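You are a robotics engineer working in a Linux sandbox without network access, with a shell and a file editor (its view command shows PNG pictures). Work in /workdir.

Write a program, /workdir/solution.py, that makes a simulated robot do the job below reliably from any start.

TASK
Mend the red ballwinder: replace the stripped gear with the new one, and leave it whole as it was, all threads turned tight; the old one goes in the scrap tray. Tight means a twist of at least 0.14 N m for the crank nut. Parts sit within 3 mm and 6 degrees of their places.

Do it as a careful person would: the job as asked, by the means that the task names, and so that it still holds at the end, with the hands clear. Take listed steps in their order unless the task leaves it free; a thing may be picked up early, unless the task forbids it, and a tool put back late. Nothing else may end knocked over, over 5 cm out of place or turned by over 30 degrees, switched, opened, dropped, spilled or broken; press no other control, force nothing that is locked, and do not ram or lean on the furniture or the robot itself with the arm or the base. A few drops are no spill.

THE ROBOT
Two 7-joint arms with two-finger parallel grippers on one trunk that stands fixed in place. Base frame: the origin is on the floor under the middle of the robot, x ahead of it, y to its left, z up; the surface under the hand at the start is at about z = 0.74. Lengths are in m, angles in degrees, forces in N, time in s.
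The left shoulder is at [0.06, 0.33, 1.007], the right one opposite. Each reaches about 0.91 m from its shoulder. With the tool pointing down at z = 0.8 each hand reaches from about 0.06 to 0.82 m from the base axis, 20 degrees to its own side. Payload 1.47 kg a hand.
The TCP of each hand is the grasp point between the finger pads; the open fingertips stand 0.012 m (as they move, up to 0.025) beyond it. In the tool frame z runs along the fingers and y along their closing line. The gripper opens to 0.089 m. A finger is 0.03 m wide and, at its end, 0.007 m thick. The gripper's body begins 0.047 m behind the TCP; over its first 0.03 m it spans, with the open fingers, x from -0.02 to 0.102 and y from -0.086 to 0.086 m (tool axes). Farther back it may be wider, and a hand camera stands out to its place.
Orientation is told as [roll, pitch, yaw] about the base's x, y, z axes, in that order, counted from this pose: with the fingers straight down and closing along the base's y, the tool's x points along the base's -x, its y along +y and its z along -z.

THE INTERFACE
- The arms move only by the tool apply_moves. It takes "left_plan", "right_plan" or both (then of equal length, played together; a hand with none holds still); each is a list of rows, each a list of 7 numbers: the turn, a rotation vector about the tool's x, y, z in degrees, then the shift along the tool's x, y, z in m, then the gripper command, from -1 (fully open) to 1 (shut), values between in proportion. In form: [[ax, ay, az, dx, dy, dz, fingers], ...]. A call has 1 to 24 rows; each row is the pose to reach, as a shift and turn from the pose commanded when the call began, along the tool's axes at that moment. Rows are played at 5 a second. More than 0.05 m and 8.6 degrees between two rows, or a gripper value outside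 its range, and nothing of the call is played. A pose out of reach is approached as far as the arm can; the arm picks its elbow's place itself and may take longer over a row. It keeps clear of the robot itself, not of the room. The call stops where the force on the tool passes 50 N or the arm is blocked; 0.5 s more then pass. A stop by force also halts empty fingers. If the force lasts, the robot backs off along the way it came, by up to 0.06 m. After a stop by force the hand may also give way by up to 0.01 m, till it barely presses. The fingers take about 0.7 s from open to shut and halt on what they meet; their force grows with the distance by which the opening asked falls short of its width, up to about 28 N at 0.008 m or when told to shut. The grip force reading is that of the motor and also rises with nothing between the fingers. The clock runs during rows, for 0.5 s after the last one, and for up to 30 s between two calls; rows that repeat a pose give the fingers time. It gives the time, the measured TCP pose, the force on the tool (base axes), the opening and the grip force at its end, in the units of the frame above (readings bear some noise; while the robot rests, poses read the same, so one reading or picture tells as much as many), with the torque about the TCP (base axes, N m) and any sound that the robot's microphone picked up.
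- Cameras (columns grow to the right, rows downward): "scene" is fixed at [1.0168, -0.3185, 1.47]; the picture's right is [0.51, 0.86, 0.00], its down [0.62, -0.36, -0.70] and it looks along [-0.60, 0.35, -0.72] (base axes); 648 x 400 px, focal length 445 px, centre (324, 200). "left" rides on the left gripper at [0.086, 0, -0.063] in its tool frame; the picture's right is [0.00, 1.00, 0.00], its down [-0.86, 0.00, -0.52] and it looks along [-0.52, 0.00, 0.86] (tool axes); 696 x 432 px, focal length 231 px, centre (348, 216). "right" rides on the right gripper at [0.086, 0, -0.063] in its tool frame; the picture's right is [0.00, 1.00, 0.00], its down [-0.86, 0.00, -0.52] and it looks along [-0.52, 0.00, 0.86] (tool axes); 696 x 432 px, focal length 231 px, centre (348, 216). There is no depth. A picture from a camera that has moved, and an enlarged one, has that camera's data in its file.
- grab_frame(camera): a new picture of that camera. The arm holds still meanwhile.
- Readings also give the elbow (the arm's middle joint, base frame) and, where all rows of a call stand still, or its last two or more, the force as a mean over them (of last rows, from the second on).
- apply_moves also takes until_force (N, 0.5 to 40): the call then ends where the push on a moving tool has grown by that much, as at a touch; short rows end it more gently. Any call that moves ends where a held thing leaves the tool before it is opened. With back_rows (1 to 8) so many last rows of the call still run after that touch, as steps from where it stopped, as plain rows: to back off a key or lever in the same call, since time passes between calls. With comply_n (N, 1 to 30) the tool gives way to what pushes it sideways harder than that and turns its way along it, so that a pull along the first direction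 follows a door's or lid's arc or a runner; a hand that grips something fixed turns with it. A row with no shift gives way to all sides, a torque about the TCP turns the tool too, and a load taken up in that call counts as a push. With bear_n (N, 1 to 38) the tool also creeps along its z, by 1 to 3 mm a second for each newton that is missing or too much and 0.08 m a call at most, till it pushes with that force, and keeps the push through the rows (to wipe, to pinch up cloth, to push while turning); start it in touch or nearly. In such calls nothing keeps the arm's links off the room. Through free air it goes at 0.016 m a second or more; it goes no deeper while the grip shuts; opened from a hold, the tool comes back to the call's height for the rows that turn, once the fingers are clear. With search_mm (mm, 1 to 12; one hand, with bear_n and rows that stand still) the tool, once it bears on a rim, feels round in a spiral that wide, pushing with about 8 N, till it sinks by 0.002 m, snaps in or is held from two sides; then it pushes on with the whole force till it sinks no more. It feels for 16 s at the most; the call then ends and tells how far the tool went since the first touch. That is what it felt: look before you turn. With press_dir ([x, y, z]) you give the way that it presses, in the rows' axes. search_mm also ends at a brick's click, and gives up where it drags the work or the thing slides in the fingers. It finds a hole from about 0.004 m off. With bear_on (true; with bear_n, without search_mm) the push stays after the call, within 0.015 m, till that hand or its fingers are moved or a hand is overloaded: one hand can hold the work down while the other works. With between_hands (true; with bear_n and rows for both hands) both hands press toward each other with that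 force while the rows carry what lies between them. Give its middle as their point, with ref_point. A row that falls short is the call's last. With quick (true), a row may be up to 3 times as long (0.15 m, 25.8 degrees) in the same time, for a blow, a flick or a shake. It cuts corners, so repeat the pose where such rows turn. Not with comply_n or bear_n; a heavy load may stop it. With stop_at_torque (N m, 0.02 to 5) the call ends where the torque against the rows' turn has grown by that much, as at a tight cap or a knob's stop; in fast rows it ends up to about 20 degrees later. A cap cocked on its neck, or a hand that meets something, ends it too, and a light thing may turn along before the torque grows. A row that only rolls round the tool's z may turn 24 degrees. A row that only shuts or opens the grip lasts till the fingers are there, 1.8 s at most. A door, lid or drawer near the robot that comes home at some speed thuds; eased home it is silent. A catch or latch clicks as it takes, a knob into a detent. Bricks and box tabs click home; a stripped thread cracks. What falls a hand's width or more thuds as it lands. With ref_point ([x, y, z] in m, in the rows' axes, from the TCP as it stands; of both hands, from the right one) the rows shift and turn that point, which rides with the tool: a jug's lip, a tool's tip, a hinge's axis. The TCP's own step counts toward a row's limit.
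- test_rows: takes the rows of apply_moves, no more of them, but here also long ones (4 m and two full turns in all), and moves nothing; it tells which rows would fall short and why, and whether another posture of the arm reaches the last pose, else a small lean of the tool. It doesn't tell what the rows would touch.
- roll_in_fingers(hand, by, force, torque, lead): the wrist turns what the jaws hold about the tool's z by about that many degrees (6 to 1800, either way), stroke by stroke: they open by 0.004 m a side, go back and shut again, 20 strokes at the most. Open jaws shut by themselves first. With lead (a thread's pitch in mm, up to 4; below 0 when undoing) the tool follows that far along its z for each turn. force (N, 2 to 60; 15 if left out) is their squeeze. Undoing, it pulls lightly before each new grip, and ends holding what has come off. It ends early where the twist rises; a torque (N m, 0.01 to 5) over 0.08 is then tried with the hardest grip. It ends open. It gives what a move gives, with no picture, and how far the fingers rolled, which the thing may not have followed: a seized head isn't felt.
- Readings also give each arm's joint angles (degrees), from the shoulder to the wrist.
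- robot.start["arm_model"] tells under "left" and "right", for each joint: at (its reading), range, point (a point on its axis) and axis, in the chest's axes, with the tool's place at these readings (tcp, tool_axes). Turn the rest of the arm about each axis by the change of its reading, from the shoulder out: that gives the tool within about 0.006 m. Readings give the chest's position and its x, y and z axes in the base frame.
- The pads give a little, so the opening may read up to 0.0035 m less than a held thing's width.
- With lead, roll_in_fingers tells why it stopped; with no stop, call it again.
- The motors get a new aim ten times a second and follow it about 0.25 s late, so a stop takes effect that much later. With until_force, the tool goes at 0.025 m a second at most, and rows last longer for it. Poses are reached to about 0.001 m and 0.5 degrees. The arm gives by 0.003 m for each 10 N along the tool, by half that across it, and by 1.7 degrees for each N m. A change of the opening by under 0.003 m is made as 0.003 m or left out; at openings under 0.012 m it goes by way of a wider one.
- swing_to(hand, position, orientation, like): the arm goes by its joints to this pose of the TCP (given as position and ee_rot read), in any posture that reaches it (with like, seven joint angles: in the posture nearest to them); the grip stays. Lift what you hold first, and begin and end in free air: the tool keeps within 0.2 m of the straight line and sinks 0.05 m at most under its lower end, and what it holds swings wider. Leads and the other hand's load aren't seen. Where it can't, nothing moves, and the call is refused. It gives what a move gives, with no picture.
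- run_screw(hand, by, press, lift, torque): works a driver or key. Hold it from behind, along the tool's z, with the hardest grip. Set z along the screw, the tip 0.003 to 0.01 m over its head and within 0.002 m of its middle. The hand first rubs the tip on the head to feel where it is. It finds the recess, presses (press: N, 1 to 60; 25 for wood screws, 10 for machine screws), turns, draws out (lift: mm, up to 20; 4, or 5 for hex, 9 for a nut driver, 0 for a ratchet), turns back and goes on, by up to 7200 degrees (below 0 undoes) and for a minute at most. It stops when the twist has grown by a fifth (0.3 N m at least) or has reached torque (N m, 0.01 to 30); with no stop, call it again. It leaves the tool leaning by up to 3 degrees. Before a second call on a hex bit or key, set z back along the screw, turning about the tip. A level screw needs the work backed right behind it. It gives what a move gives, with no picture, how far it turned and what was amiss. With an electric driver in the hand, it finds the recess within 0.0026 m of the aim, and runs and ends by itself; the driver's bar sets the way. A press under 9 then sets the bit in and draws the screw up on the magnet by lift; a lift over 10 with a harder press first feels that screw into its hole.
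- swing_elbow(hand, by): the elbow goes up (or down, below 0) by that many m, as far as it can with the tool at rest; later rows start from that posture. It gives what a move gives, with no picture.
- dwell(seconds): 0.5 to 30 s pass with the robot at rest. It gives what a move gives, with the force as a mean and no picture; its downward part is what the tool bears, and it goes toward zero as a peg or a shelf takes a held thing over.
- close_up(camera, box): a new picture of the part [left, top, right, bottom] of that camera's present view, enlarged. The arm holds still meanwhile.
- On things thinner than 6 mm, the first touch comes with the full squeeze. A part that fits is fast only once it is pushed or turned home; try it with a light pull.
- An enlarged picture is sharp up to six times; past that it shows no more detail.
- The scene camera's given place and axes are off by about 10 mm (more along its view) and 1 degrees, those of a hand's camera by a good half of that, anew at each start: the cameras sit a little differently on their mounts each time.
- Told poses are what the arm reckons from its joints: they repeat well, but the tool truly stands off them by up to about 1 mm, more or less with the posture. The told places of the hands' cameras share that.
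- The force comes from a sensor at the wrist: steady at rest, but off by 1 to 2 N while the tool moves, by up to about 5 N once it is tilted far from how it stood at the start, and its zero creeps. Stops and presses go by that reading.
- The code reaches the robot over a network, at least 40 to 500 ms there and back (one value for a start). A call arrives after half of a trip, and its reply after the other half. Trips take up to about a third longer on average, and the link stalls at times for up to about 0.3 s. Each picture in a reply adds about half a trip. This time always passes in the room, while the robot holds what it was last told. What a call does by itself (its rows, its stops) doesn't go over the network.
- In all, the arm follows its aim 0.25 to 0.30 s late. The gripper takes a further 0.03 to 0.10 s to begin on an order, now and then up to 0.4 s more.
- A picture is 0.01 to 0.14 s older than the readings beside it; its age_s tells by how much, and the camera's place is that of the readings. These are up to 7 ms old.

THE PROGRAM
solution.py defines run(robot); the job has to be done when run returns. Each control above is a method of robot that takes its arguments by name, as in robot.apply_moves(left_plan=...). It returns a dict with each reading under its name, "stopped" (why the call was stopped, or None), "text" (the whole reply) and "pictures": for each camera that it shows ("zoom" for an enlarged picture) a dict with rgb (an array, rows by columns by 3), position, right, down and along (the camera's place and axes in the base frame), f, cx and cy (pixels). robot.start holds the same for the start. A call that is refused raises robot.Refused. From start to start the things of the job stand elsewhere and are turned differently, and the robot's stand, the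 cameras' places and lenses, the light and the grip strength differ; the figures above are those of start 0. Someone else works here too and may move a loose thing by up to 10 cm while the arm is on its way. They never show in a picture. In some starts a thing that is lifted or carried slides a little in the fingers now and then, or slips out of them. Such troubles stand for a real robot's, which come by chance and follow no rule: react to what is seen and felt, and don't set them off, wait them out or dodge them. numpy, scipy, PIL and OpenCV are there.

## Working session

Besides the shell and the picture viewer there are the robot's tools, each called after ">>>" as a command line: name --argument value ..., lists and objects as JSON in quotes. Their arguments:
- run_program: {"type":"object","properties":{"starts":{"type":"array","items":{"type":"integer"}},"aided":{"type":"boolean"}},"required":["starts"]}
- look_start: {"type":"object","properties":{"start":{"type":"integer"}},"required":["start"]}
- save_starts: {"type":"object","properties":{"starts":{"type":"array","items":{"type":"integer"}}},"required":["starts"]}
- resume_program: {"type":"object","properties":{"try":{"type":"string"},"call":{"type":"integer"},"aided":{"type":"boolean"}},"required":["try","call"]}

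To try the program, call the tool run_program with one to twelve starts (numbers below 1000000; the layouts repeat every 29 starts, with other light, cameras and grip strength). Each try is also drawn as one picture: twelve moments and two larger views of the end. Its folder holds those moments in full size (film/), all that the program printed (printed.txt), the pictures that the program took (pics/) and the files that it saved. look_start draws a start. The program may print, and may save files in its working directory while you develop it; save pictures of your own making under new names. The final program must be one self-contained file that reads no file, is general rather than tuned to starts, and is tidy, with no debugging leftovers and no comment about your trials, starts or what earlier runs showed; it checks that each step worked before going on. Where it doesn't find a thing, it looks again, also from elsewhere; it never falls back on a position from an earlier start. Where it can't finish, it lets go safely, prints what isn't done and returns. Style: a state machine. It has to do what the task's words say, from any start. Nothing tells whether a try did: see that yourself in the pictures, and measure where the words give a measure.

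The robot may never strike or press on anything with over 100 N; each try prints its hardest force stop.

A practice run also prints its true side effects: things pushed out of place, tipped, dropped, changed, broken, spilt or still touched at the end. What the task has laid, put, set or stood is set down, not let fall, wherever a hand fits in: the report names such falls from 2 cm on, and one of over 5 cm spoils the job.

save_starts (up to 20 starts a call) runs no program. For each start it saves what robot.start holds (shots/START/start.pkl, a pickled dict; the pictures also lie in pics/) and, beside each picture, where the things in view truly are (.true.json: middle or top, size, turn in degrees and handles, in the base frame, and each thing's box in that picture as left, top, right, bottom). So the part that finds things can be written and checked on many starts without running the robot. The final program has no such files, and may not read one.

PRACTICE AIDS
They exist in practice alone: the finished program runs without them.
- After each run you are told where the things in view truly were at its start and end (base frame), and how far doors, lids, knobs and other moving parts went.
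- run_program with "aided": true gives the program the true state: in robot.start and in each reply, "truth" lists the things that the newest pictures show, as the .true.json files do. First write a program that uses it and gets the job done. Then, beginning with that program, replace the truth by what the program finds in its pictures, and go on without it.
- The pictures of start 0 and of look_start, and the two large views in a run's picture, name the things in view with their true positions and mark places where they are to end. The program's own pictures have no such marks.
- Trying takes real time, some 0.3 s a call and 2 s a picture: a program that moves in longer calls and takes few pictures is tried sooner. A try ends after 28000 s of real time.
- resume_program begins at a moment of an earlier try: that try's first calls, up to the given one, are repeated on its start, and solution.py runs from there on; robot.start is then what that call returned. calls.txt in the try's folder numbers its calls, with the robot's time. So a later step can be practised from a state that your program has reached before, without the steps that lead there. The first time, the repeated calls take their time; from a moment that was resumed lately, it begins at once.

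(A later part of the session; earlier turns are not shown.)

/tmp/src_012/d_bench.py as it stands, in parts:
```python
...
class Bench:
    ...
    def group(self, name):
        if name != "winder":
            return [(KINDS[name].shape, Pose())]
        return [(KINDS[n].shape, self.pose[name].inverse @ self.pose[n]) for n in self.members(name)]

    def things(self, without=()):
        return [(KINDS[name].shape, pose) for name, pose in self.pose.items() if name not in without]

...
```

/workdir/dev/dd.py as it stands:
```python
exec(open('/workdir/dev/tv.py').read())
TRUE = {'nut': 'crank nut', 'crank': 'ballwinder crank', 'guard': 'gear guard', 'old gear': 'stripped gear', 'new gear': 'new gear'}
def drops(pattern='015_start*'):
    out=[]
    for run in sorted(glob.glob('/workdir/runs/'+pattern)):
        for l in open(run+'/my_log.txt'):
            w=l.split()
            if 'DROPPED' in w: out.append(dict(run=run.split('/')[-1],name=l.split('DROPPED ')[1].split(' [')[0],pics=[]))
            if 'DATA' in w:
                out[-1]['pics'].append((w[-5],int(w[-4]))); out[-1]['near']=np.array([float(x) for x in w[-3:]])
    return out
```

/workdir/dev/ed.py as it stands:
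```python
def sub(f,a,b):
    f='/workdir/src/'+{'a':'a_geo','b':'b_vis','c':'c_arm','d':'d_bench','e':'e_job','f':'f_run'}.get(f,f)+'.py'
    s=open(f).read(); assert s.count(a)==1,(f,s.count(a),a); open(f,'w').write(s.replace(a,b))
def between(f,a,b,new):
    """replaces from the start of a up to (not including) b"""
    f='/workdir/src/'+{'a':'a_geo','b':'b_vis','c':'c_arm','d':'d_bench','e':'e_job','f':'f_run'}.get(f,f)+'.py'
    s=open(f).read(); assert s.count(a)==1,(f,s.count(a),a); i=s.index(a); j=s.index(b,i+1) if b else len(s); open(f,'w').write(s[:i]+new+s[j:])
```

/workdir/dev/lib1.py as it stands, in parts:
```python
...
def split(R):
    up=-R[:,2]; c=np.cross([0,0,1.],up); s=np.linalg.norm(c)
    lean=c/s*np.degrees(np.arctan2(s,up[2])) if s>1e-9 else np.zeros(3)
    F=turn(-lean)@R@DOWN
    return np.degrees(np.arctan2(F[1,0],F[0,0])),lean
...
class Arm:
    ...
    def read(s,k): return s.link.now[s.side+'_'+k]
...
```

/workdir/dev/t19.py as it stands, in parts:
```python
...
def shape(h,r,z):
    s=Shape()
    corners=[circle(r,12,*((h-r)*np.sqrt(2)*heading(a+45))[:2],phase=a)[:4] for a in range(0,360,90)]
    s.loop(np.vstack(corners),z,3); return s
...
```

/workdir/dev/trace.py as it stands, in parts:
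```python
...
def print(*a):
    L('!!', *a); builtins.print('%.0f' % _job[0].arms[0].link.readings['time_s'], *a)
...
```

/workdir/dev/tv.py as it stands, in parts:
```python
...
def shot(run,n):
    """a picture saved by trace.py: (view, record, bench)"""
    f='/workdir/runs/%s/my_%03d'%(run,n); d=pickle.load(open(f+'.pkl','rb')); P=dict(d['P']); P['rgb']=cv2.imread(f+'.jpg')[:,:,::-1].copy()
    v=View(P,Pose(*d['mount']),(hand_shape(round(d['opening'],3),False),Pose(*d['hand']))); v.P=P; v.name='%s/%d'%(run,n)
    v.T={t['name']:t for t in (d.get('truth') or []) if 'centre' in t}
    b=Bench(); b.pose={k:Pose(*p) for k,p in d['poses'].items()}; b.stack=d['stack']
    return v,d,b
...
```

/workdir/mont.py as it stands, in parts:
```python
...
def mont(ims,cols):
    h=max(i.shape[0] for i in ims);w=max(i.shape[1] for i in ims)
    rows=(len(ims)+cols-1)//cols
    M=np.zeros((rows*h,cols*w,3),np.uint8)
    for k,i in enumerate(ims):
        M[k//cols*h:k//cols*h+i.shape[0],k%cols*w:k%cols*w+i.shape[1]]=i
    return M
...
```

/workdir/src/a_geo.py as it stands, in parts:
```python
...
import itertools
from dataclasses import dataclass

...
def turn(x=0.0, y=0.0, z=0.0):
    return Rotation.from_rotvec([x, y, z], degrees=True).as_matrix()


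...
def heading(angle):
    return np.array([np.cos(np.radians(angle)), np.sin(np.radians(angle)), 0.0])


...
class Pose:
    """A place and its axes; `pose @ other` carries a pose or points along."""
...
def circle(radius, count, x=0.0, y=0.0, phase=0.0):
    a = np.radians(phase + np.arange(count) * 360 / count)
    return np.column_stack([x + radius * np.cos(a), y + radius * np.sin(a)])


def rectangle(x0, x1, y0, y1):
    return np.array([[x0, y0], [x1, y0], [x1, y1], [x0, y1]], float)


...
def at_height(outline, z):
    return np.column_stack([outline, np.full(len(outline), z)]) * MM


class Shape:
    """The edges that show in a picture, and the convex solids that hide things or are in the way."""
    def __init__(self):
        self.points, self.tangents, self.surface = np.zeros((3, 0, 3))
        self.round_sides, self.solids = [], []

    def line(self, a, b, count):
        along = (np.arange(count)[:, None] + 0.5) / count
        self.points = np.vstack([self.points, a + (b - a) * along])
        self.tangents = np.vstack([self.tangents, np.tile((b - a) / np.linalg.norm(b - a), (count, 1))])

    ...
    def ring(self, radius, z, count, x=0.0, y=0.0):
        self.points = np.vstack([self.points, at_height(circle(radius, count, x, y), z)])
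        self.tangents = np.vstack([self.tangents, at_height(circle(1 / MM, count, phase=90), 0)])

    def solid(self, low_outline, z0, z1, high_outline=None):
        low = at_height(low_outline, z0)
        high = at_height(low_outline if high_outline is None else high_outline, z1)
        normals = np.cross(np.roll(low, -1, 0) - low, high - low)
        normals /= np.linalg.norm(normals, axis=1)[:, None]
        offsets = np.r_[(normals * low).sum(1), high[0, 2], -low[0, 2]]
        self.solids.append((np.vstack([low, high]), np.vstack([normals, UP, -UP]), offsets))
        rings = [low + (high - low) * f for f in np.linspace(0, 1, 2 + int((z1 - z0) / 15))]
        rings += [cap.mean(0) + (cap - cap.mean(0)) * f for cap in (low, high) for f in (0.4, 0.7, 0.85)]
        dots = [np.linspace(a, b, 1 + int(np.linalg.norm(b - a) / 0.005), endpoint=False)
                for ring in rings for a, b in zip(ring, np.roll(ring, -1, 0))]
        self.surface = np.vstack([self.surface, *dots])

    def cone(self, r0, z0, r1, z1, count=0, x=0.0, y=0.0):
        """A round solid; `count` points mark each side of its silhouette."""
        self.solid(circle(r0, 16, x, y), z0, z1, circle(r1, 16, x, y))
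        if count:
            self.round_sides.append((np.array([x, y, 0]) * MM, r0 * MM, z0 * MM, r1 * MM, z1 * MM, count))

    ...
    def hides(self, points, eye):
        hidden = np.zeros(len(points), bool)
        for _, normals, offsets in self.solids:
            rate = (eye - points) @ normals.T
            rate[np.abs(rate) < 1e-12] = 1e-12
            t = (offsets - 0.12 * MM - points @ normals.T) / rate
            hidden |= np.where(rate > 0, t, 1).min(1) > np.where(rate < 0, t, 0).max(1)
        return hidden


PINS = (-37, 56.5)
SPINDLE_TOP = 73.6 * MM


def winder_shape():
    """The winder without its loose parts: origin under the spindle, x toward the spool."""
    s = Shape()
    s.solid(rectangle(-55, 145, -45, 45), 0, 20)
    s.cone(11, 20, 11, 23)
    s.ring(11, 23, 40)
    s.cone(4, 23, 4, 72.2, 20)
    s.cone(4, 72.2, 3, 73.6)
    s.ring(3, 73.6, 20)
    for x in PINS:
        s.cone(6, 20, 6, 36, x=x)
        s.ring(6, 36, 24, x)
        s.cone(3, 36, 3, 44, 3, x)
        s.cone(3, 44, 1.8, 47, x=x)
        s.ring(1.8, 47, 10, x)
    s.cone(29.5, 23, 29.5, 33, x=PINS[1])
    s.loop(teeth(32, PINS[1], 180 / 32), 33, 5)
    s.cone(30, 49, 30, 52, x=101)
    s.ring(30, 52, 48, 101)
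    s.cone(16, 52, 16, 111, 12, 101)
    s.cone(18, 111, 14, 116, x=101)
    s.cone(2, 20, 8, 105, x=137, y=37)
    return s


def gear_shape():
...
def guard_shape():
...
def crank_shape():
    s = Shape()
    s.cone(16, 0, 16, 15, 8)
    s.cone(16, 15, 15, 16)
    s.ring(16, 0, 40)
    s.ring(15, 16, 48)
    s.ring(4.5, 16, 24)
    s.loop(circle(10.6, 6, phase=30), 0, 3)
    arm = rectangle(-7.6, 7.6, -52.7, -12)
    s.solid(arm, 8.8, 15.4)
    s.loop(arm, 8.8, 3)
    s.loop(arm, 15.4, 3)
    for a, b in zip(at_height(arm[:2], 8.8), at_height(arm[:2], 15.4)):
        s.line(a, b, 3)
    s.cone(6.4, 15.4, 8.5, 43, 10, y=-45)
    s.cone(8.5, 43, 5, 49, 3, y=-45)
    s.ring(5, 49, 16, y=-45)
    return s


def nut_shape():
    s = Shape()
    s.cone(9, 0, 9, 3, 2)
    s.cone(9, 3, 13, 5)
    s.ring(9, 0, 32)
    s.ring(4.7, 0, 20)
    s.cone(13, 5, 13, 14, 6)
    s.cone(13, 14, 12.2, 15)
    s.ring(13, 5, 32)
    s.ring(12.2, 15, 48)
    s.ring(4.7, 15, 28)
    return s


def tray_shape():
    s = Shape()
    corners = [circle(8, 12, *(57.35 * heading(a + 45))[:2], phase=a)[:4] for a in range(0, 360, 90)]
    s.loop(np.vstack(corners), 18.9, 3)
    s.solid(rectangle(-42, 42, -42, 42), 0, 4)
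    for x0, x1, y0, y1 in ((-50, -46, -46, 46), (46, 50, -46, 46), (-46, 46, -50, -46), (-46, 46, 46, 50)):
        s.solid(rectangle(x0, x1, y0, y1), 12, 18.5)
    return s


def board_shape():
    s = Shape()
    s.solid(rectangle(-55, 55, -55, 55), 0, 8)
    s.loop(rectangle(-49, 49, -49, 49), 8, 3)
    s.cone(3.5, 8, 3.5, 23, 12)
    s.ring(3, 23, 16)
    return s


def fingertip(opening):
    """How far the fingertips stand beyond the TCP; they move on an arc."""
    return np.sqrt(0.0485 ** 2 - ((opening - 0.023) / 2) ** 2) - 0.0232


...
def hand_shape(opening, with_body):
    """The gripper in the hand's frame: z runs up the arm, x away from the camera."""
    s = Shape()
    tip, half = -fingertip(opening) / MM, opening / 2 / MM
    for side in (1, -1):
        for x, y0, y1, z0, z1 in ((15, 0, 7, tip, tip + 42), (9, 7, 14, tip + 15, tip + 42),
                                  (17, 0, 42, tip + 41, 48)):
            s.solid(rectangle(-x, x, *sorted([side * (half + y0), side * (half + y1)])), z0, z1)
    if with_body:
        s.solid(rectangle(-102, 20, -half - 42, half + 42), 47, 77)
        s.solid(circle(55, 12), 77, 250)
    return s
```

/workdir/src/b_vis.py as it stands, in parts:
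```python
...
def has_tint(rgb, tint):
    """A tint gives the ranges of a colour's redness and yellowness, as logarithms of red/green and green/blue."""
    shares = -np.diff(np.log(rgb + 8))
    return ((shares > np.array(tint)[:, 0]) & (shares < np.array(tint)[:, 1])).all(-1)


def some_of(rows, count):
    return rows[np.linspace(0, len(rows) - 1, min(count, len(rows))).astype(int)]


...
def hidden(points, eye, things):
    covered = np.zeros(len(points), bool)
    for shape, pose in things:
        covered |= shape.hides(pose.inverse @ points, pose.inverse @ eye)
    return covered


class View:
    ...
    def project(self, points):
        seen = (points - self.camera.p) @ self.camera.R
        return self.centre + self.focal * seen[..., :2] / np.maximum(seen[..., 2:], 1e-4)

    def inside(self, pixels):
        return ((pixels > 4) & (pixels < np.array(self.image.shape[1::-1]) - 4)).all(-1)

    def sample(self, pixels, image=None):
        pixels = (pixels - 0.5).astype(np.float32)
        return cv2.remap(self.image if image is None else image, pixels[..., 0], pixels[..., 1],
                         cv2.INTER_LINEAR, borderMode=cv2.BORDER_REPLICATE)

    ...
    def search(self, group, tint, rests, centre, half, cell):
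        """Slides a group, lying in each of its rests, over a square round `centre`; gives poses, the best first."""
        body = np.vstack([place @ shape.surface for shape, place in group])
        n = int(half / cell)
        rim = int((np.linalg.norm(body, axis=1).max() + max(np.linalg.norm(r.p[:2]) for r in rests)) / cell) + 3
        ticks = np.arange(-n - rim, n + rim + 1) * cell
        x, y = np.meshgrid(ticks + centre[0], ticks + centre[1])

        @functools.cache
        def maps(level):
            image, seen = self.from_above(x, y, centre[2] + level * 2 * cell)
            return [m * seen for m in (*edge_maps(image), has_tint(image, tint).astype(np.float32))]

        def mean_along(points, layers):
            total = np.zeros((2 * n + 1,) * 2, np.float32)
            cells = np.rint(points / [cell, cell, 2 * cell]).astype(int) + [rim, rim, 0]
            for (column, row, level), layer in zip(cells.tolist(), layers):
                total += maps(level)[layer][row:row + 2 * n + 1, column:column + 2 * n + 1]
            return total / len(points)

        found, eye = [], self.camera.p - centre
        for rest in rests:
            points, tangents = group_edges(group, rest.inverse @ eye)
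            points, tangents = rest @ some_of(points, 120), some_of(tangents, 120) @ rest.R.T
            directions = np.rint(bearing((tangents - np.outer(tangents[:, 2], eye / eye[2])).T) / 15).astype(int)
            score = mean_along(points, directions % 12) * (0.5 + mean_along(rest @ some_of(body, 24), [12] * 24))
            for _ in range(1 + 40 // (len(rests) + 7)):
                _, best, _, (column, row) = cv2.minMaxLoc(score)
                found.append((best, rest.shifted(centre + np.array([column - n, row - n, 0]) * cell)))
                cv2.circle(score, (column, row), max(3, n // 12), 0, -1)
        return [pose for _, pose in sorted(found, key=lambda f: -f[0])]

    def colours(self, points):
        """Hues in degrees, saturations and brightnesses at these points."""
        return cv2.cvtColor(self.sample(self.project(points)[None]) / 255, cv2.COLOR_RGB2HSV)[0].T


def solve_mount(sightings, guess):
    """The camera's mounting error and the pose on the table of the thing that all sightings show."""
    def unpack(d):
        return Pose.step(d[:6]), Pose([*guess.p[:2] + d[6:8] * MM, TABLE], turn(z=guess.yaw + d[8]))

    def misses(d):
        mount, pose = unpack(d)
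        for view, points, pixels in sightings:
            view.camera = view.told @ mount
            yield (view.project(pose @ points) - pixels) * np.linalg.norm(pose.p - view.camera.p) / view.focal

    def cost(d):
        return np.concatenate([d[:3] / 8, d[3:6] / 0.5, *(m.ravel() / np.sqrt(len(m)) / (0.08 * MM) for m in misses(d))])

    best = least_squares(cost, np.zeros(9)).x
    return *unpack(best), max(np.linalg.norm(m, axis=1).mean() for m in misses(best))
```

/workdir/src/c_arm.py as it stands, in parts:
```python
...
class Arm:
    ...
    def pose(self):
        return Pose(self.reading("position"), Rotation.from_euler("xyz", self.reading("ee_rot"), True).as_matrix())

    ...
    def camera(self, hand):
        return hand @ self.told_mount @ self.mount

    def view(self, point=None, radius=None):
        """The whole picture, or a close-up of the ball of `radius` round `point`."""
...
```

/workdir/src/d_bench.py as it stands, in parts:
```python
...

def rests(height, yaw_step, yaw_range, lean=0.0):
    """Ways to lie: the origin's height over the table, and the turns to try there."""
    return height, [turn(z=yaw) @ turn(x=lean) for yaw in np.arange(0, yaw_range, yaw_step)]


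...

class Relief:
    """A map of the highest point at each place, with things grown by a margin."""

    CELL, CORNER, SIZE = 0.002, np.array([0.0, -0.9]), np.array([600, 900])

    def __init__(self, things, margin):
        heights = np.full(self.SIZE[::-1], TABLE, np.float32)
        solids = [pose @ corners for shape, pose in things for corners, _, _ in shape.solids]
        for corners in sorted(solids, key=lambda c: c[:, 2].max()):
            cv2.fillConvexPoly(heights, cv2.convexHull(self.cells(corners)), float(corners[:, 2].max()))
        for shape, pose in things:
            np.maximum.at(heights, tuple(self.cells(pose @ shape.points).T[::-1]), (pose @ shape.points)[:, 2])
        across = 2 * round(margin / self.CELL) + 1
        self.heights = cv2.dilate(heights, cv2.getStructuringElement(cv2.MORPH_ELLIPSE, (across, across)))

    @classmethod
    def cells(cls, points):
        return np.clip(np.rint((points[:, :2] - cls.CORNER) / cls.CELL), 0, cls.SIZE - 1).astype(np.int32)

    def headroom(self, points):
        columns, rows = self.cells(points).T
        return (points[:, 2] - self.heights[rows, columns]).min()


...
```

View /tmp/m.png

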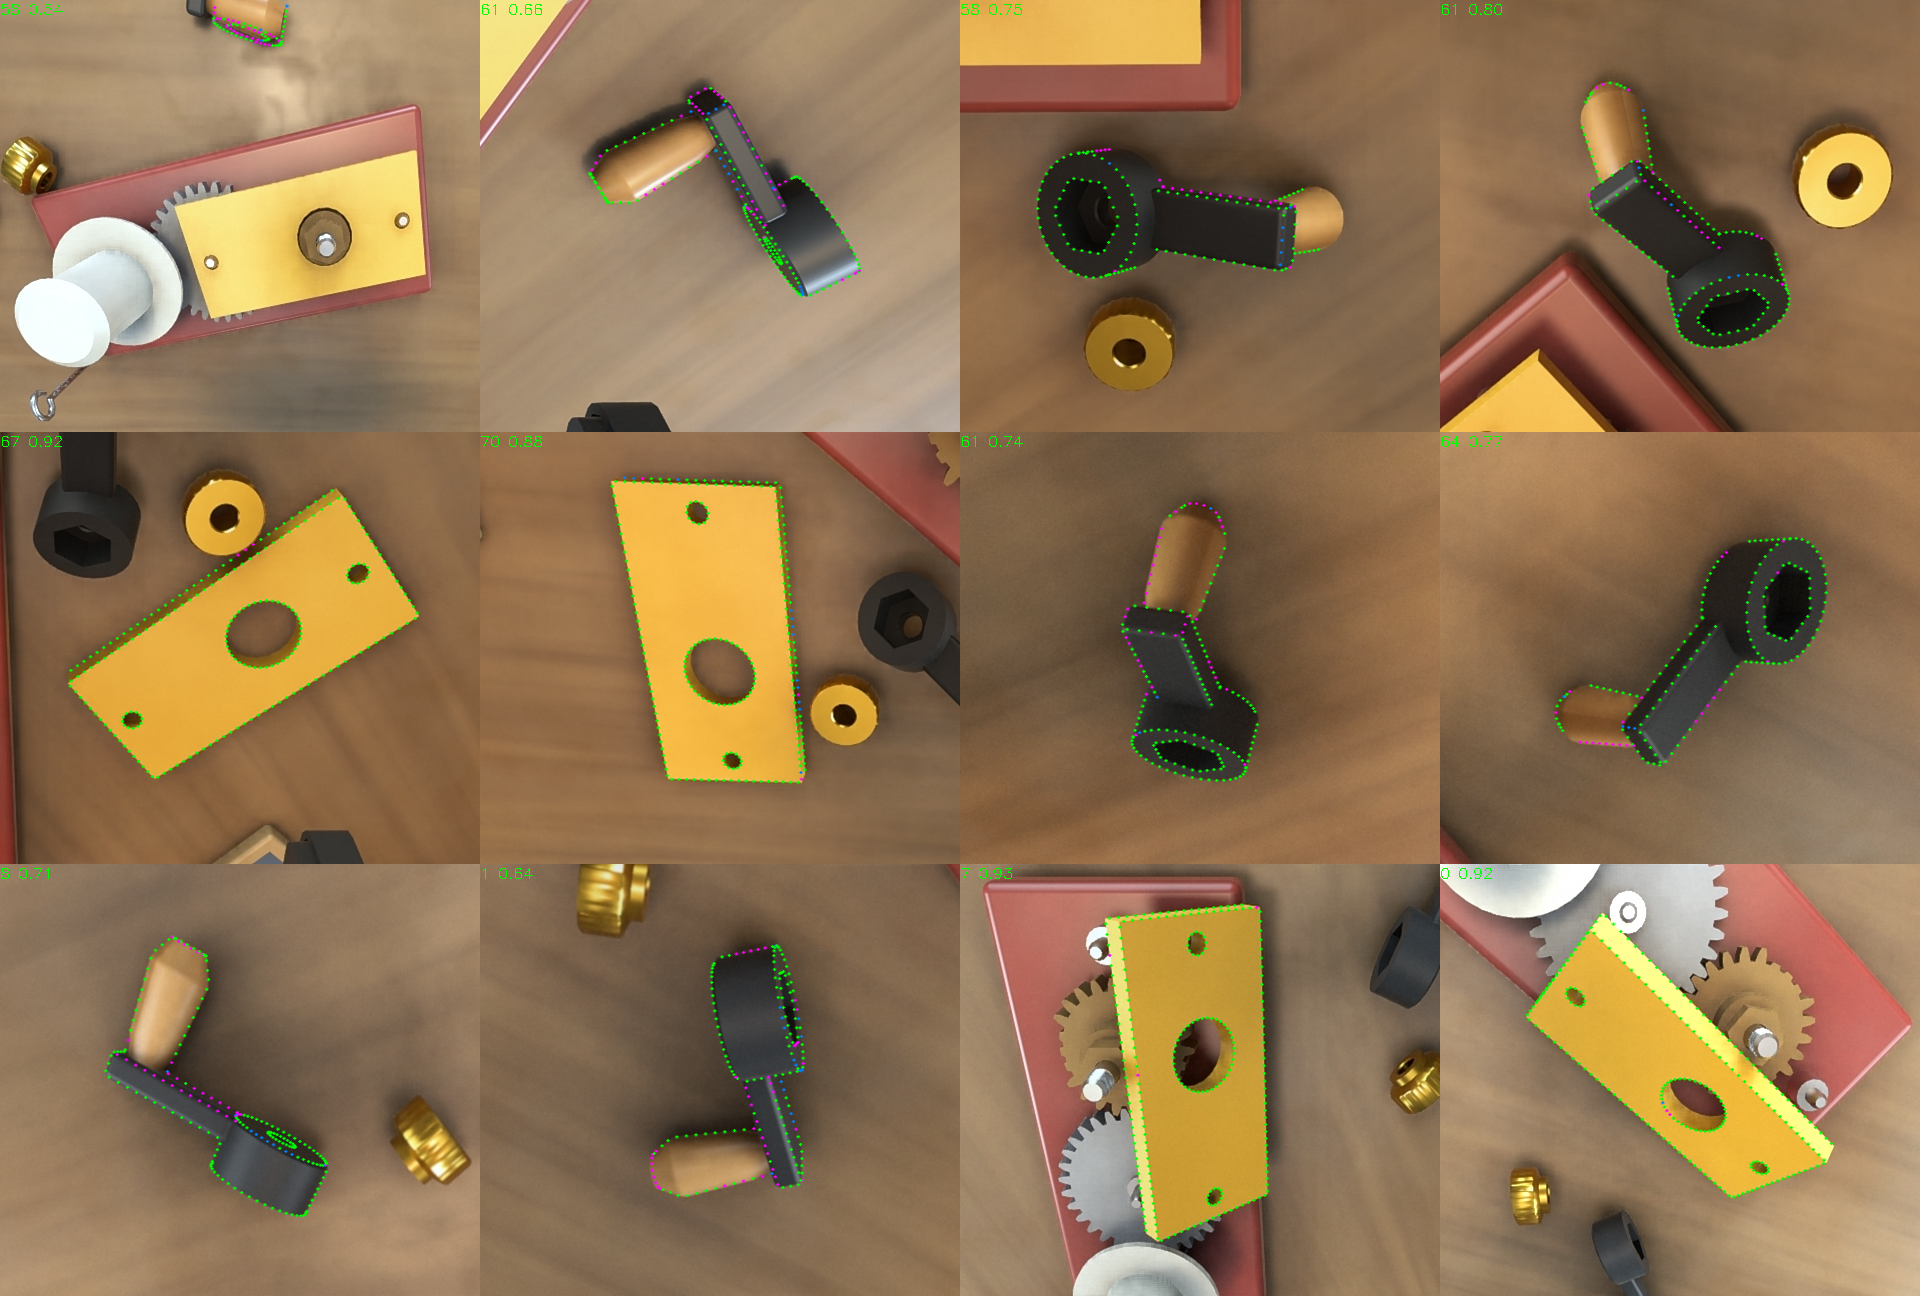

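```bash
cd /workdir && python3 - <<'E'
exec(open('dev/ed.py').read())
# ---- shapes
sub('a',"""        self.points, self.tangents, self.surface = np.zeros((3, 0, 3))
""","""        self.points, self.tangents, self.surface = np.zeros((3, 0, 3))
        self.core = np.zeros((0, 3))    # points at which its colour shows
""")
sub('a',"""        self.surface = np.vstack([self.surface, *dots])
""","""        self.surface = np.vstack([self.surface, *dots])
        self.core = np.vstack([self.core, 0.8 * np.vstack(dots) + 0.1 * (low + high).mean(0)])
""")
sub('a',"""        return hidden


PINS""","""        return hidden

    def contains(self, points):
        return np.any([(points @ normals.T < offsets - MM).all(1) for _, normals, offsets in self.solids], axis=0)


PINS""")
sub('a',"""    s.cone(2, 20, 8, 105, x=137, y=37)
""","""    s.cone(2, 20, 8, 105, x=137, y=37)
    s.core = at_height([(x, y) for x in range(-45, 60, 8) for y in (-38, 38)], 20)
""")
sub('a',"""    s.cone(6.4, 15.4, 8.5, 43, 10, y=-45)
""","""    black = s.core
    s.cone(6.4, 15.4, 8.5, 43, 10, y=-45)
""")
sub('a',"""    s.ring(5, 49, 16, y=-45)
""","""    s.ring(5, 49, 16, y=-45)
    s.core = black
""")
between('a',"def nut_shape","def tray_shape",'''def nut_shape():
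    s = Shape()
    s.cone(8.5, 0, 8.5, 2.7, 2)
    s.cone(8.5, 2.7, 12.85, 5)
    s.cone(12.85, 5, 12.85, 14, 6)
    s.cone(12.85, 14, 12.2, 15)
    for radius, z, count in ((4.8, 0, 20), (8.5, 0, 32), (12.85, 5, 32), (12.2, 15, 48), (4.75, 15, 28)):
        s.ring(radius, z, count)
    return s


''')
sub('a',"""    s.solid(rectangle(-55, 55, -55, 55), 0, 8)
""","""    s.solid(rectangle(-55, 55, -55, 55), 0, 8)
""")
sub('a',"""        s.solid(circle(55, 12), 77, 250)
""","""        s.solid(circle(55, 12), 77, 200)
        s.surface = np.vstack([s.surface, *(at_height(circle(r, 72), z) for r in (80, 105, 130) for z in (200, 290))])
""")
# ---- vision
sub('b',"""        body = np.vstack([place @ shape.surface for shape, place in group])
        n = int(half / cell)
        rim = int((np.linalg.norm(body, axis=1).max() + max(np.linalg.norm(r.p[:2]) for r in rests)) / cell) + 3
""","""        extent = max(np.linalg.norm(place @ shape.surface, axis=1).max() for shape, place in group)
        n, rim = int(half / cell), int((extent + max(np.hypot(*rest.p[:2]) for rest in rests)) / cell) + 3
""")
sub('b',"found, eye = [], self.camera.p - centre","found, eye, core = [], self.camera.p - centre, some_of(group[0][0].core, 24)")
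sub('b',"(0.5 + mean_along(rest @ some_of(body, 24), [12] * 24))","(0.3 + mean_along(rest @ core, [12] * len(core)))")
between('b',"    def colours(self","\ndef solve_mount",'''    def colours(self, points):
        return self.sample(self.project(points)[None])[0]

''')
# ---- bench
between('d',"def rests(height","class Relief",'''RED = ((0.4, 3), (-0.3, 0.4))
YELLOW = ((0, 0.7), (0.52, 3))
BRONZE = ((0.1, 0.42), (0.36, 0.64))
GREY = ((-0.2, 0.15), (-0.25, 0.19))
BLUE = ((-1, 0.05), (-1, 0))
ANY_YAW = tuple(range(0, 360, 15))


def spun(step, span=360, lean=np.eye(3)):
    return [turn(z=yaw) @ lean for yaw in range(0, span, step)]


def pinches(width, place, yaws, roll=0):
    """Places where two fingers can hold a part: a width, and a frame whose y is their closing line."""
    return [(width * MM, Pose(np.array(place) * MM, turn(z=yaw) @ turn(x=roll))) for yaw in yaws]


@dataclass(frozen=True)
class Kind:
    shape: Shape
    tint: tuple
    middle: tuple           # of a ball that holds it
    radius: float
    stable: list            # the turns in which it lies on a level top, the upright one first
    spread: tuple = LOOSE
    steepest: int = 0       # how far it may be tilted when it leans on something
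    symmetry: int = 360
    lookalikes: tuple = ()  # yaws at which most of its edges fit as well
    seat: float = 0.0       # height on the winder
    seat_yaws: tuple = (0,)
    entry: float = SPINDLE_TOP  # height at which it begins to fit closely
    width: float = 0.0      # between the fingers
    tips: tuple = ()        # where the middle of the fingertips goes
    grip_yaws: tuple = ()
    pitches: tuple = (0,)
    pinches: tuple = ()

    def lying(self, turns):
        """Its poses in these turns, with its middle over the origin and its lowest point level with it."""
        return [Pose(-R @ self.middle * [1, 1, 0] - (self.shape.surface @ R[2]).min() * UP, R) for R in turns]

    @functools.cached_property
    def rests(self):
        return self.lying(self.stable)

    @functools.cached_property
    def leanings(self):
        leans = [turn(x=tilt) @ turn(z=yaw) for tilt in range(15, self.steepest + 1, 15)
                 for yaw in np.arange(0, self.symmetry, 5 if self.symmetry < 360 else 15 / heading(tilt)[1])]
        return self.lying([R for lean in leans for R in spun(15, lean=lean)])

    def grips(self):
        """Ways to hold it for fitting: (its pose in the hand's frame, its width, how poor a grip that is)."""
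        for (rank, yaw), pitch in itertools.product(enumerate(self.grip_yaws), self.pitches):
            tips = Pose(self.tips + 0.015 * abs(heading(pitch)[1]) * UP, turn(z=yaw) @ turn(y=pitch))
            second_best = rank if len(self.grip_yaws) == 2 else 0
            yield (tips @ Pose(fingertip(self.width) * UP)).inverse, self.width, (pitch / 8) ** 2 + second_best

    def rough_grips(self, pose):
        """Ways to get hold of it at all, however it lies."""
        for pitch, flip, skew in itertools.product(range(0, 360, 10), (0, 180), (0, -12, 12)):
            approach = Pose(R=turn(y=pitch) @ turn(z=flip) @ turn(x=skew))
            for width, frame in self.pinches:
                if (pose.R @ frame.R @ approach.R)[2, 2] > 0.66:
                    for x, y, depth in itertools.product((0, -7, 7), (0, -3, 3), (10, 7, 4)):
                        hand = frame @ approach @ Pose(np.array([x, y, -depth]) * MM + fingertip(width) * UP)
                        yield hand.inverse, width, abs(skew) / 5 + abs(x) / 7 + abs(y) / 3 + 8 / depth

    def fits_between_fingers(self, held, width):
        x, y, z = (held @ self.shape.surface).T
        between = (np.abs(x) < 0.016) & (z > -fingertip(width))
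        return z.max() < 0.04 and np.abs(y[between]).max() < width / 2 + 0.005


GEAR = Kind(gear_shape(), GREY, (0, 0, 0.014), 0.03,
            spun(5, 15) + [R for yaw in (0, 5, 10) for R in spun(10, lean=turn(x=123) @ turn(z=yaw))],
            steepest=135, symmetry=15, lookalikes=(15, 30, 45), seat=0.023, seat_yaws=ANY_YAW[::4],
            width=0.024, tips=(0, 0, 0.0125), grip_yaws=ANY_YAW, pitches=(0, -6, 6, -12, 12, -18, 18),
            pinches=(*pinches(24, (0, 0, 20), ANY_YAW[:12]), *pinches(52, (0, 0, 5), ANY_YAW[:12])))
KINDS = {
    "winder": Kind(winder_shape(), RED, (0.012, 0, 0.045), 0.06, spun(4), UPRIGHT),
    "tray": Kind(tray_shape(), GREY, (0, 0, 0.015), 0.065, spun(5, 90), ON_TABLE),
    "board": Kind(board_shape(), BLUE, (0, 0, 0.01), 0.07, spun(5, 90), ON_TABLE),
    "new gear": GEAR,
    "old gear": replace(GEAR, tint=BRONZE),
    "guard": Kind(guard_shape(), YELLOW, (0.01, 0, 0.006), 0.06, spun(4), steepest=90,
                  seat=0.036, entry=0.047, width=0.054, tips=(0.01, 0, 0.0012), grip_yaws=(0, 180),
                  pinches=tuple(pinch for x in (10, -28, 48) for pinch in (
                      *pinches(54, (x, 0, 7), [0]), *pinches(8, (x, 22, 4), [0], 90), *pinches(8, (x, -22, 4), [0], 90)))),
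    "crank": Kind(crank_shape(), GREY, (0, -0.016, 0.018), 0.042,
                  [R for x, y in ((13.5, 0), (-147, 0), (9, 92), (9, -92)) for R in spun(6, lean=turn(x=x) @ turn(y=y))],
                  steepest=165, seat=0.046, entry=0.066,
                  width=0.032, tips=(0, 0, 0.003), grip_yaws=(-90, 90), pitches=(0, -6, 6, -12, 12),
                  pinches=(*pinches(32, (0, 0, 8), [0]), *pinches(68.7, (0, -18.3, 11), [90]),
                           *pinches(16.5, (0, -45, 37), ANY_YAW[:12:3]))),
    "nut": Kind(nut_shape(), YELLOW, (0, 0, 0.009), 0.018, [turn(), turn(x=180), *spun(10, lean=turn(x=90))],
                steepest=165, symmetry=1, seat=0.0628, seat_yaws=ANY_YAW,
                width=0.026, tips=(0, 0, 0.0047), grip_yaws=ANY_YAW,
                pinches=(*pinches(26, (0, 0, 9.5), ANY_YAW[:12]), *pinches(15, (0, 0, 7.5), [0], 90))),
}
PARTS = ("nut", "crank", "guard", "old gear", "new gear")
FINISHED_STACK = ["new gear", "guard", "crank", "nut"]
LEDGES = (0, 0.022, 0.045, 0.066)   # heights at which a fallen part may come to lie
TRAY_FLOOR = 0.004
THREAD_LENGTH = 0.0075
GOOD_MATCH, SURE_MATCH = 0.5, 0.66


def colour_share(view, name, pose, others=()):
    """How much of a thing in this pose shows the colour that it should."""
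    kind = KINDS[name]
    core = pose @ kind.shape.core
    shown = ~hidden(core, view.camera.p, [*others, view.fingers])
    right = has_tint(view.colours(core), kind.tint) & view.inside(view.project(core))
    return (right & shown).sum() / max(shown.sum(), len(core) / 3)


def shows_peg(view, board):
    """The board has a wooden peg in the middle of its blue mat; the tray is of one colour."""
    peg, mat = (np.median(view.colours(board @ at_height(circle(radius, 12), z)), axis=0) + 5
                for radius, z in ((1.5, 21), (22, 8)))
    return peg[0] / peg[2] > 1.3 * mat[0] / mat[2]


''')
sub('a',"from dataclasses import dataclass","from dataclasses import dataclass, replace")
E
cat > /tmp/a.py <<'E'
exec(open('/workdir/dev/dd.py').read())
import collections
S=collections.defaultdict(list); TR=dict(TRUE,tray='scrap tray')
for run in sorted(glob.glob('/workdir/runs/01[25]_start*')):
    run=run.split('/')[-1]; cnt=collections.Counter()
    for f in sorted(glob.glob('/workdir/runs/%s/my_*.pkl'%run))[:70]:
        n=int(f[-7:-4]); v,d,b=shot(run,n)
        if not d['calibrated']: continue
        for nm,p in b.pose.items():
            k=KINDS[nm]
            if nm in TR and (TR[nm] not in v.T or np.linalg.norm((p@k.middle-v.T[TR[nm]]['centre'])[:2])>.006): continue
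            if nm in b.stack[:-1] or cnt[nm]>10: continue
            oth=b.things([nm])+([(KINDS[d['part']].shape,Pose(*d['hand'])@Pose(*d['held']))] if d['held'] else [])
            c=p@k.shape.core
            if v.inside(v.project(c)).mean()>.9 and hidden(c,v.camera.p,oth+[v.fingers]).mean()<.4:
                cnt[nm]+=1; S[nm].append((round(colour_share(v,nm,p,oth),2),v.name))
for nm,a in S.items():
    a.sort(); print(nm,len(a),np.percentile([x for x,_ in a],[0,3,10,25,50]),[(float(x),y) for x,y in a[:4]])
E
python3 /tmp/a.py
```

```text
nut 257 [0.08 0.24 0.76 0.95 0.97] [(0.08, '015_start14/21'), (0.08, '015_start14/29'), (0.1, '012_start20/37'), (0.2, '015_start4/37')]
new gear 218 [0.07   0.8053 0.937  0.97   1.    ] [(0.07, '015_start11/25'), (0.15, '015_start11/23'), (0.18, '015_start11/17'), (0.2, '015_start11/9')]
board 204 [0.     0.1909 0.49   0.63   0.7   ] [(0.0, '012_start20/63'), (0.04, '012_start20/65'), (0.06, '012_start28/13'), (0.07, '012_start28/12')]
winder 199 [0.29   0.3582 0.54   0.72   0.88  ] [(0.29, '015_start15/55'), (0.29, '015_start4/56'), (0.32, '015_start11/56'), (0.32, '015_start11/57')]
crank 101 [0.01 0.06 0.34 0.44 0.79] [(0.01, '015_start5/51'), (0.02, '015_start9/47'), (0.04, '015_start5/50'), (0.06, '015_start9/50')]
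guard 109 [0.1    0.1824 0.564  0.84   0.95  ] [(0.1, '015_start7/63'), (0.13, '015_start7/53'), (0.14, '015_start7/64'), (0.18, '015_start7/55')]
old gear 95 [0.3   0.371 0.472 0.925 0.96 ] [(0.3, '015_start17/70'), (0.31, '015_start17/67'), (0.33, '015_start5/67'), (0.38, '015_start17/68')]
tray 21 [0.78  0.798 0.83  0.9   0.95 ] [(0.78, '012_start1/43'), (0.81, '012_start1/58'), (0.83, '012_start20/37'), (0.89, '012_start1/40')]
```

```bash
cd /workdir && cat > /tmp/a.py <<'E'
exec(open('/workdir/dev/dd.py').read())
ims=[]
for run,n,nm in [('015_start5',51,'crank'),('015_start5',61,'crank'),('015_start7',58,'crank'),('015_start11',25,'new gear'),('015_start7',64,'guard'),('015_start17',70,'old gear')]:
    v,d,b=shot(run,n); im=v.P['rgb'][:,:,::-1].copy(); m=has_tint(v.image,KINDS[nm].tint); im2=im.copy(); im2[m]=(255,0,255)
    ims+=[cv2.resize(i,None,fx=.55,fy=.55,interpolation=cv2.INTER_AREA) for i in (im,im2)]
cv2.imwrite('/tmp/m.png',mont(ims,4))
E
python3 /tmp/a.py
```

```text
(no output)
```

View /tmp/m.png

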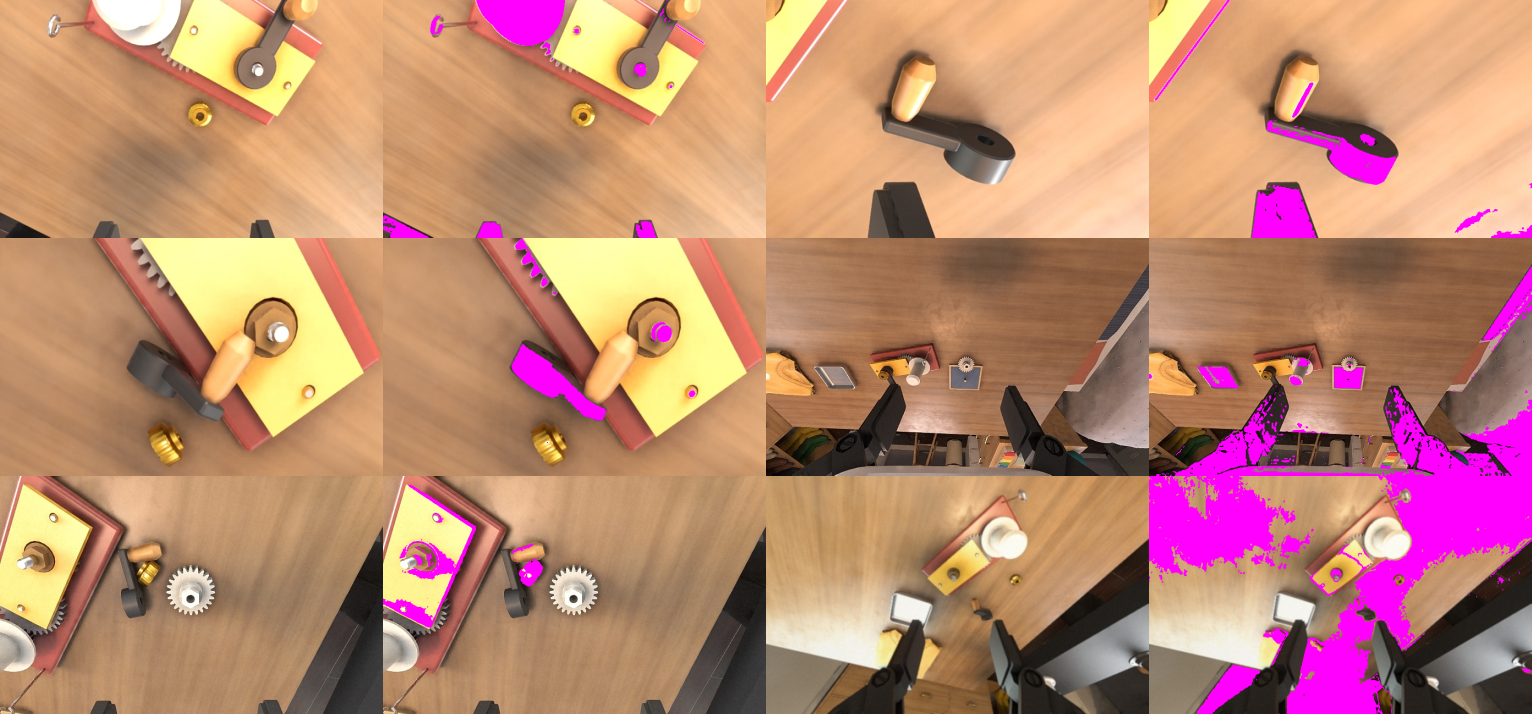

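```bash
cd /workdir && cat > /tmp/a.py <<'E'
exec(open('/workdir/dev/dd.py').read())
import collections
def wp(rgb):
    l=np.log(rgb+8); return np.stack([l[...,0]-l[...,2],l[...,0]-2*l[...,1]+l[...,2]],-1)
S=collections.defaultdict(list); TR=dict(TRUE,tray='scrap tray')
for run in sorted(glob.glob('/workdir/runs/01[25]_start*')):
    run=run.split('/')[-1]; cnt=collections.Counter(); ref={}
    for f in sorted(glob.glob('/workdir/runs/%s/my_*.pkl'%run))[:70]:
        n=int(f[-7:-4]); v,d,b=shot(run,n)
        if d['side'] not in ref:
            assert d['P']['f']<300
            c=v.fingers[1]@v.fingers[0].core; c=c[v.inside(v.project(c))]
            ref[d['side']]=np.r_[np.median(wp(v.colours(c)),0),np.median(wp(v.image[30:260,150:550]).reshape(-1,2),0)]
        if not d['calibrated']: continue
        if d['P']['f']<300: S['table'].append(np.r_[np.median(wp(v.image[60:200,250:450]).reshape(-1,2),0),ref[d['side']]])
        for nm,p in b.pose.items():
            k=KINDS[nm]
            if nm in TR and (TR[nm] not in v.T or np.linalg.norm((p@k.middle-v.T[TR[nm]]['centre'])[:2])>.006): continue
            if nm in b.stack[:-1] or cnt[nm]>10: continue
            oth=b.things([nm])+([(KINDS[d['part']].shape,Pose(*d['hand'])@Pose(*d['held']))] if d['held'] else [])
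            c=p@k.shape.core; h=hidden(c,v.camera.p,oth+[v.fingers])
            if v.inside(v.project(c)).mean()>.9 and h.mean()<.4:
                cnt[nm]+=1; S[nm].append(np.r_[np.median(wp(v.colours(c[~h])),0),ref[d['side']]])
for nm,a in S.items():
    a=np.array(a); print(nm,len(a),'std raw',a[:,:2].std(0).round(3),'fingers',(a[:,:2]-a[:,2:4]).std(0).round(3),'table',(a[:,:2]-a[:,4:]).std(0).round(3))
    print('    rel fingers',np.percentile(a[:,:2]-a[:,2:4],[2,10,50,90,98],axis=0).T.round(2).ravel()); print('    rel table  ',np.percentile(a[:,:2]-a[:,4:],[2,10,50,90,98],axis=0).T.round(2).ravel())
E
python3 /tmp/a.py
```

```text
table 431 std raw [0.068 0.03 ] fingers [0.051 0.019] table [0.024 0.016]
    rel fingers [ 0.27  0.33  0.4   0.46  0.49 -0.08 -0.07 -0.04 -0.02 -0.01]
    rel table   [-0.05 -0.03 -0.    0.02  0.06 -0.04 -0.03 -0.    0.01  0.02]
nut 257 std raw [0.304 0.156] fingers [0.3  0.15] table [0.301 0.149]
    rel fingers [ 0.09  0.63  1.11  1.27  1.4  -0.79 -0.76 -0.63 -0.44 -0.09]
    rel table   [-0.36  0.21  0.68  0.88  1.02 -0.75 -0.72 -0.59 -0.41 -0.05]
new gear 218 std raw [0.068 0.025] fingers [0.052 0.013] table [0.038 0.011]
    rel fingers [-0.1  -0.05  0.03  0.09  0.12 -0.06 -0.04 -0.02 -0.01 -0.  ]
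    rel table   [-0.5  -0.43 -0.38 -0.35 -0.34 -0.01  0.    0.01  0.03  0.03]
board 204 std raw [0.099 0.031] fingers [0.095 0.016] table [0.087 0.011]
    rel fingers [-0.39 -0.37 -0.26 -0.13  0.02  0.    0.03  0.05  0.07  0.07]
    rel table   [-0.8  -0.77 -0.68 -0.54 -0.48  0.07  0.08  0.09  0.1   0.11]
winder 199 std raw [0.099 0.116] fingers [0.077 0.117] table [0.087 0.115]
    rel fingers [0.42 0.49 0.59 0.67 0.71 0.09 0.25 0.45 0.54 0.56]
    rel table   [-0.    0.08  0.18  0.28  0.36  0.13  0.29  0.49  0.57  0.6 ]
crank 101 std raw [0.284 0.081] fingers [0.295 0.082] table [0.303 0.083]
    rel fingers [-0.13 -0.09 -0.01  0.71  0.8  -0.24 -0.18 -0.    0.03  0.04]
    rel table   [-0.53 -0.5  -0.39  0.26  0.42 -0.21 -0.13  0.04  0.07  0.08]
guard 109 std raw [0.224 0.089] fingers [0.213 0.085] table [0.212 0.082]
    rel fingers [ 0.36  0.51  0.93  1.09  1.11 -0.72 -0.66 -0.56 -0.45 -0.4 ]
    rel table   [-0.02  0.05  0.53  0.66  0.73 -0.68 -0.62 -0.53 -0.41 -0.37]
old gear 95 std raw [0.092 0.106] fingers [0.079 0.101] table [0.069 0.097]
    rel fingers [ 0.54  0.6   0.63  0.73  0.9  -0.54 -0.44 -0.22 -0.17 -0.14]
    rel table   [ 0.12  0.18  0.24  0.31  0.44 -0.47 -0.4  -0.17 -0.13 -0.12]
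tray 21 std raw [0.038 0.029] fingers [0.038 0.009] table [0.031 0.008]
    rel fingers [-0.13 -0.12 -0.09 -0.03 -0.01 -0.01 -0.    0.01  0.02  0.02]
    rel table   [-0.5  -0.48 -0.43 -0.41 -0.38  0.03  0.03  0.04  0.05  0.06]
```

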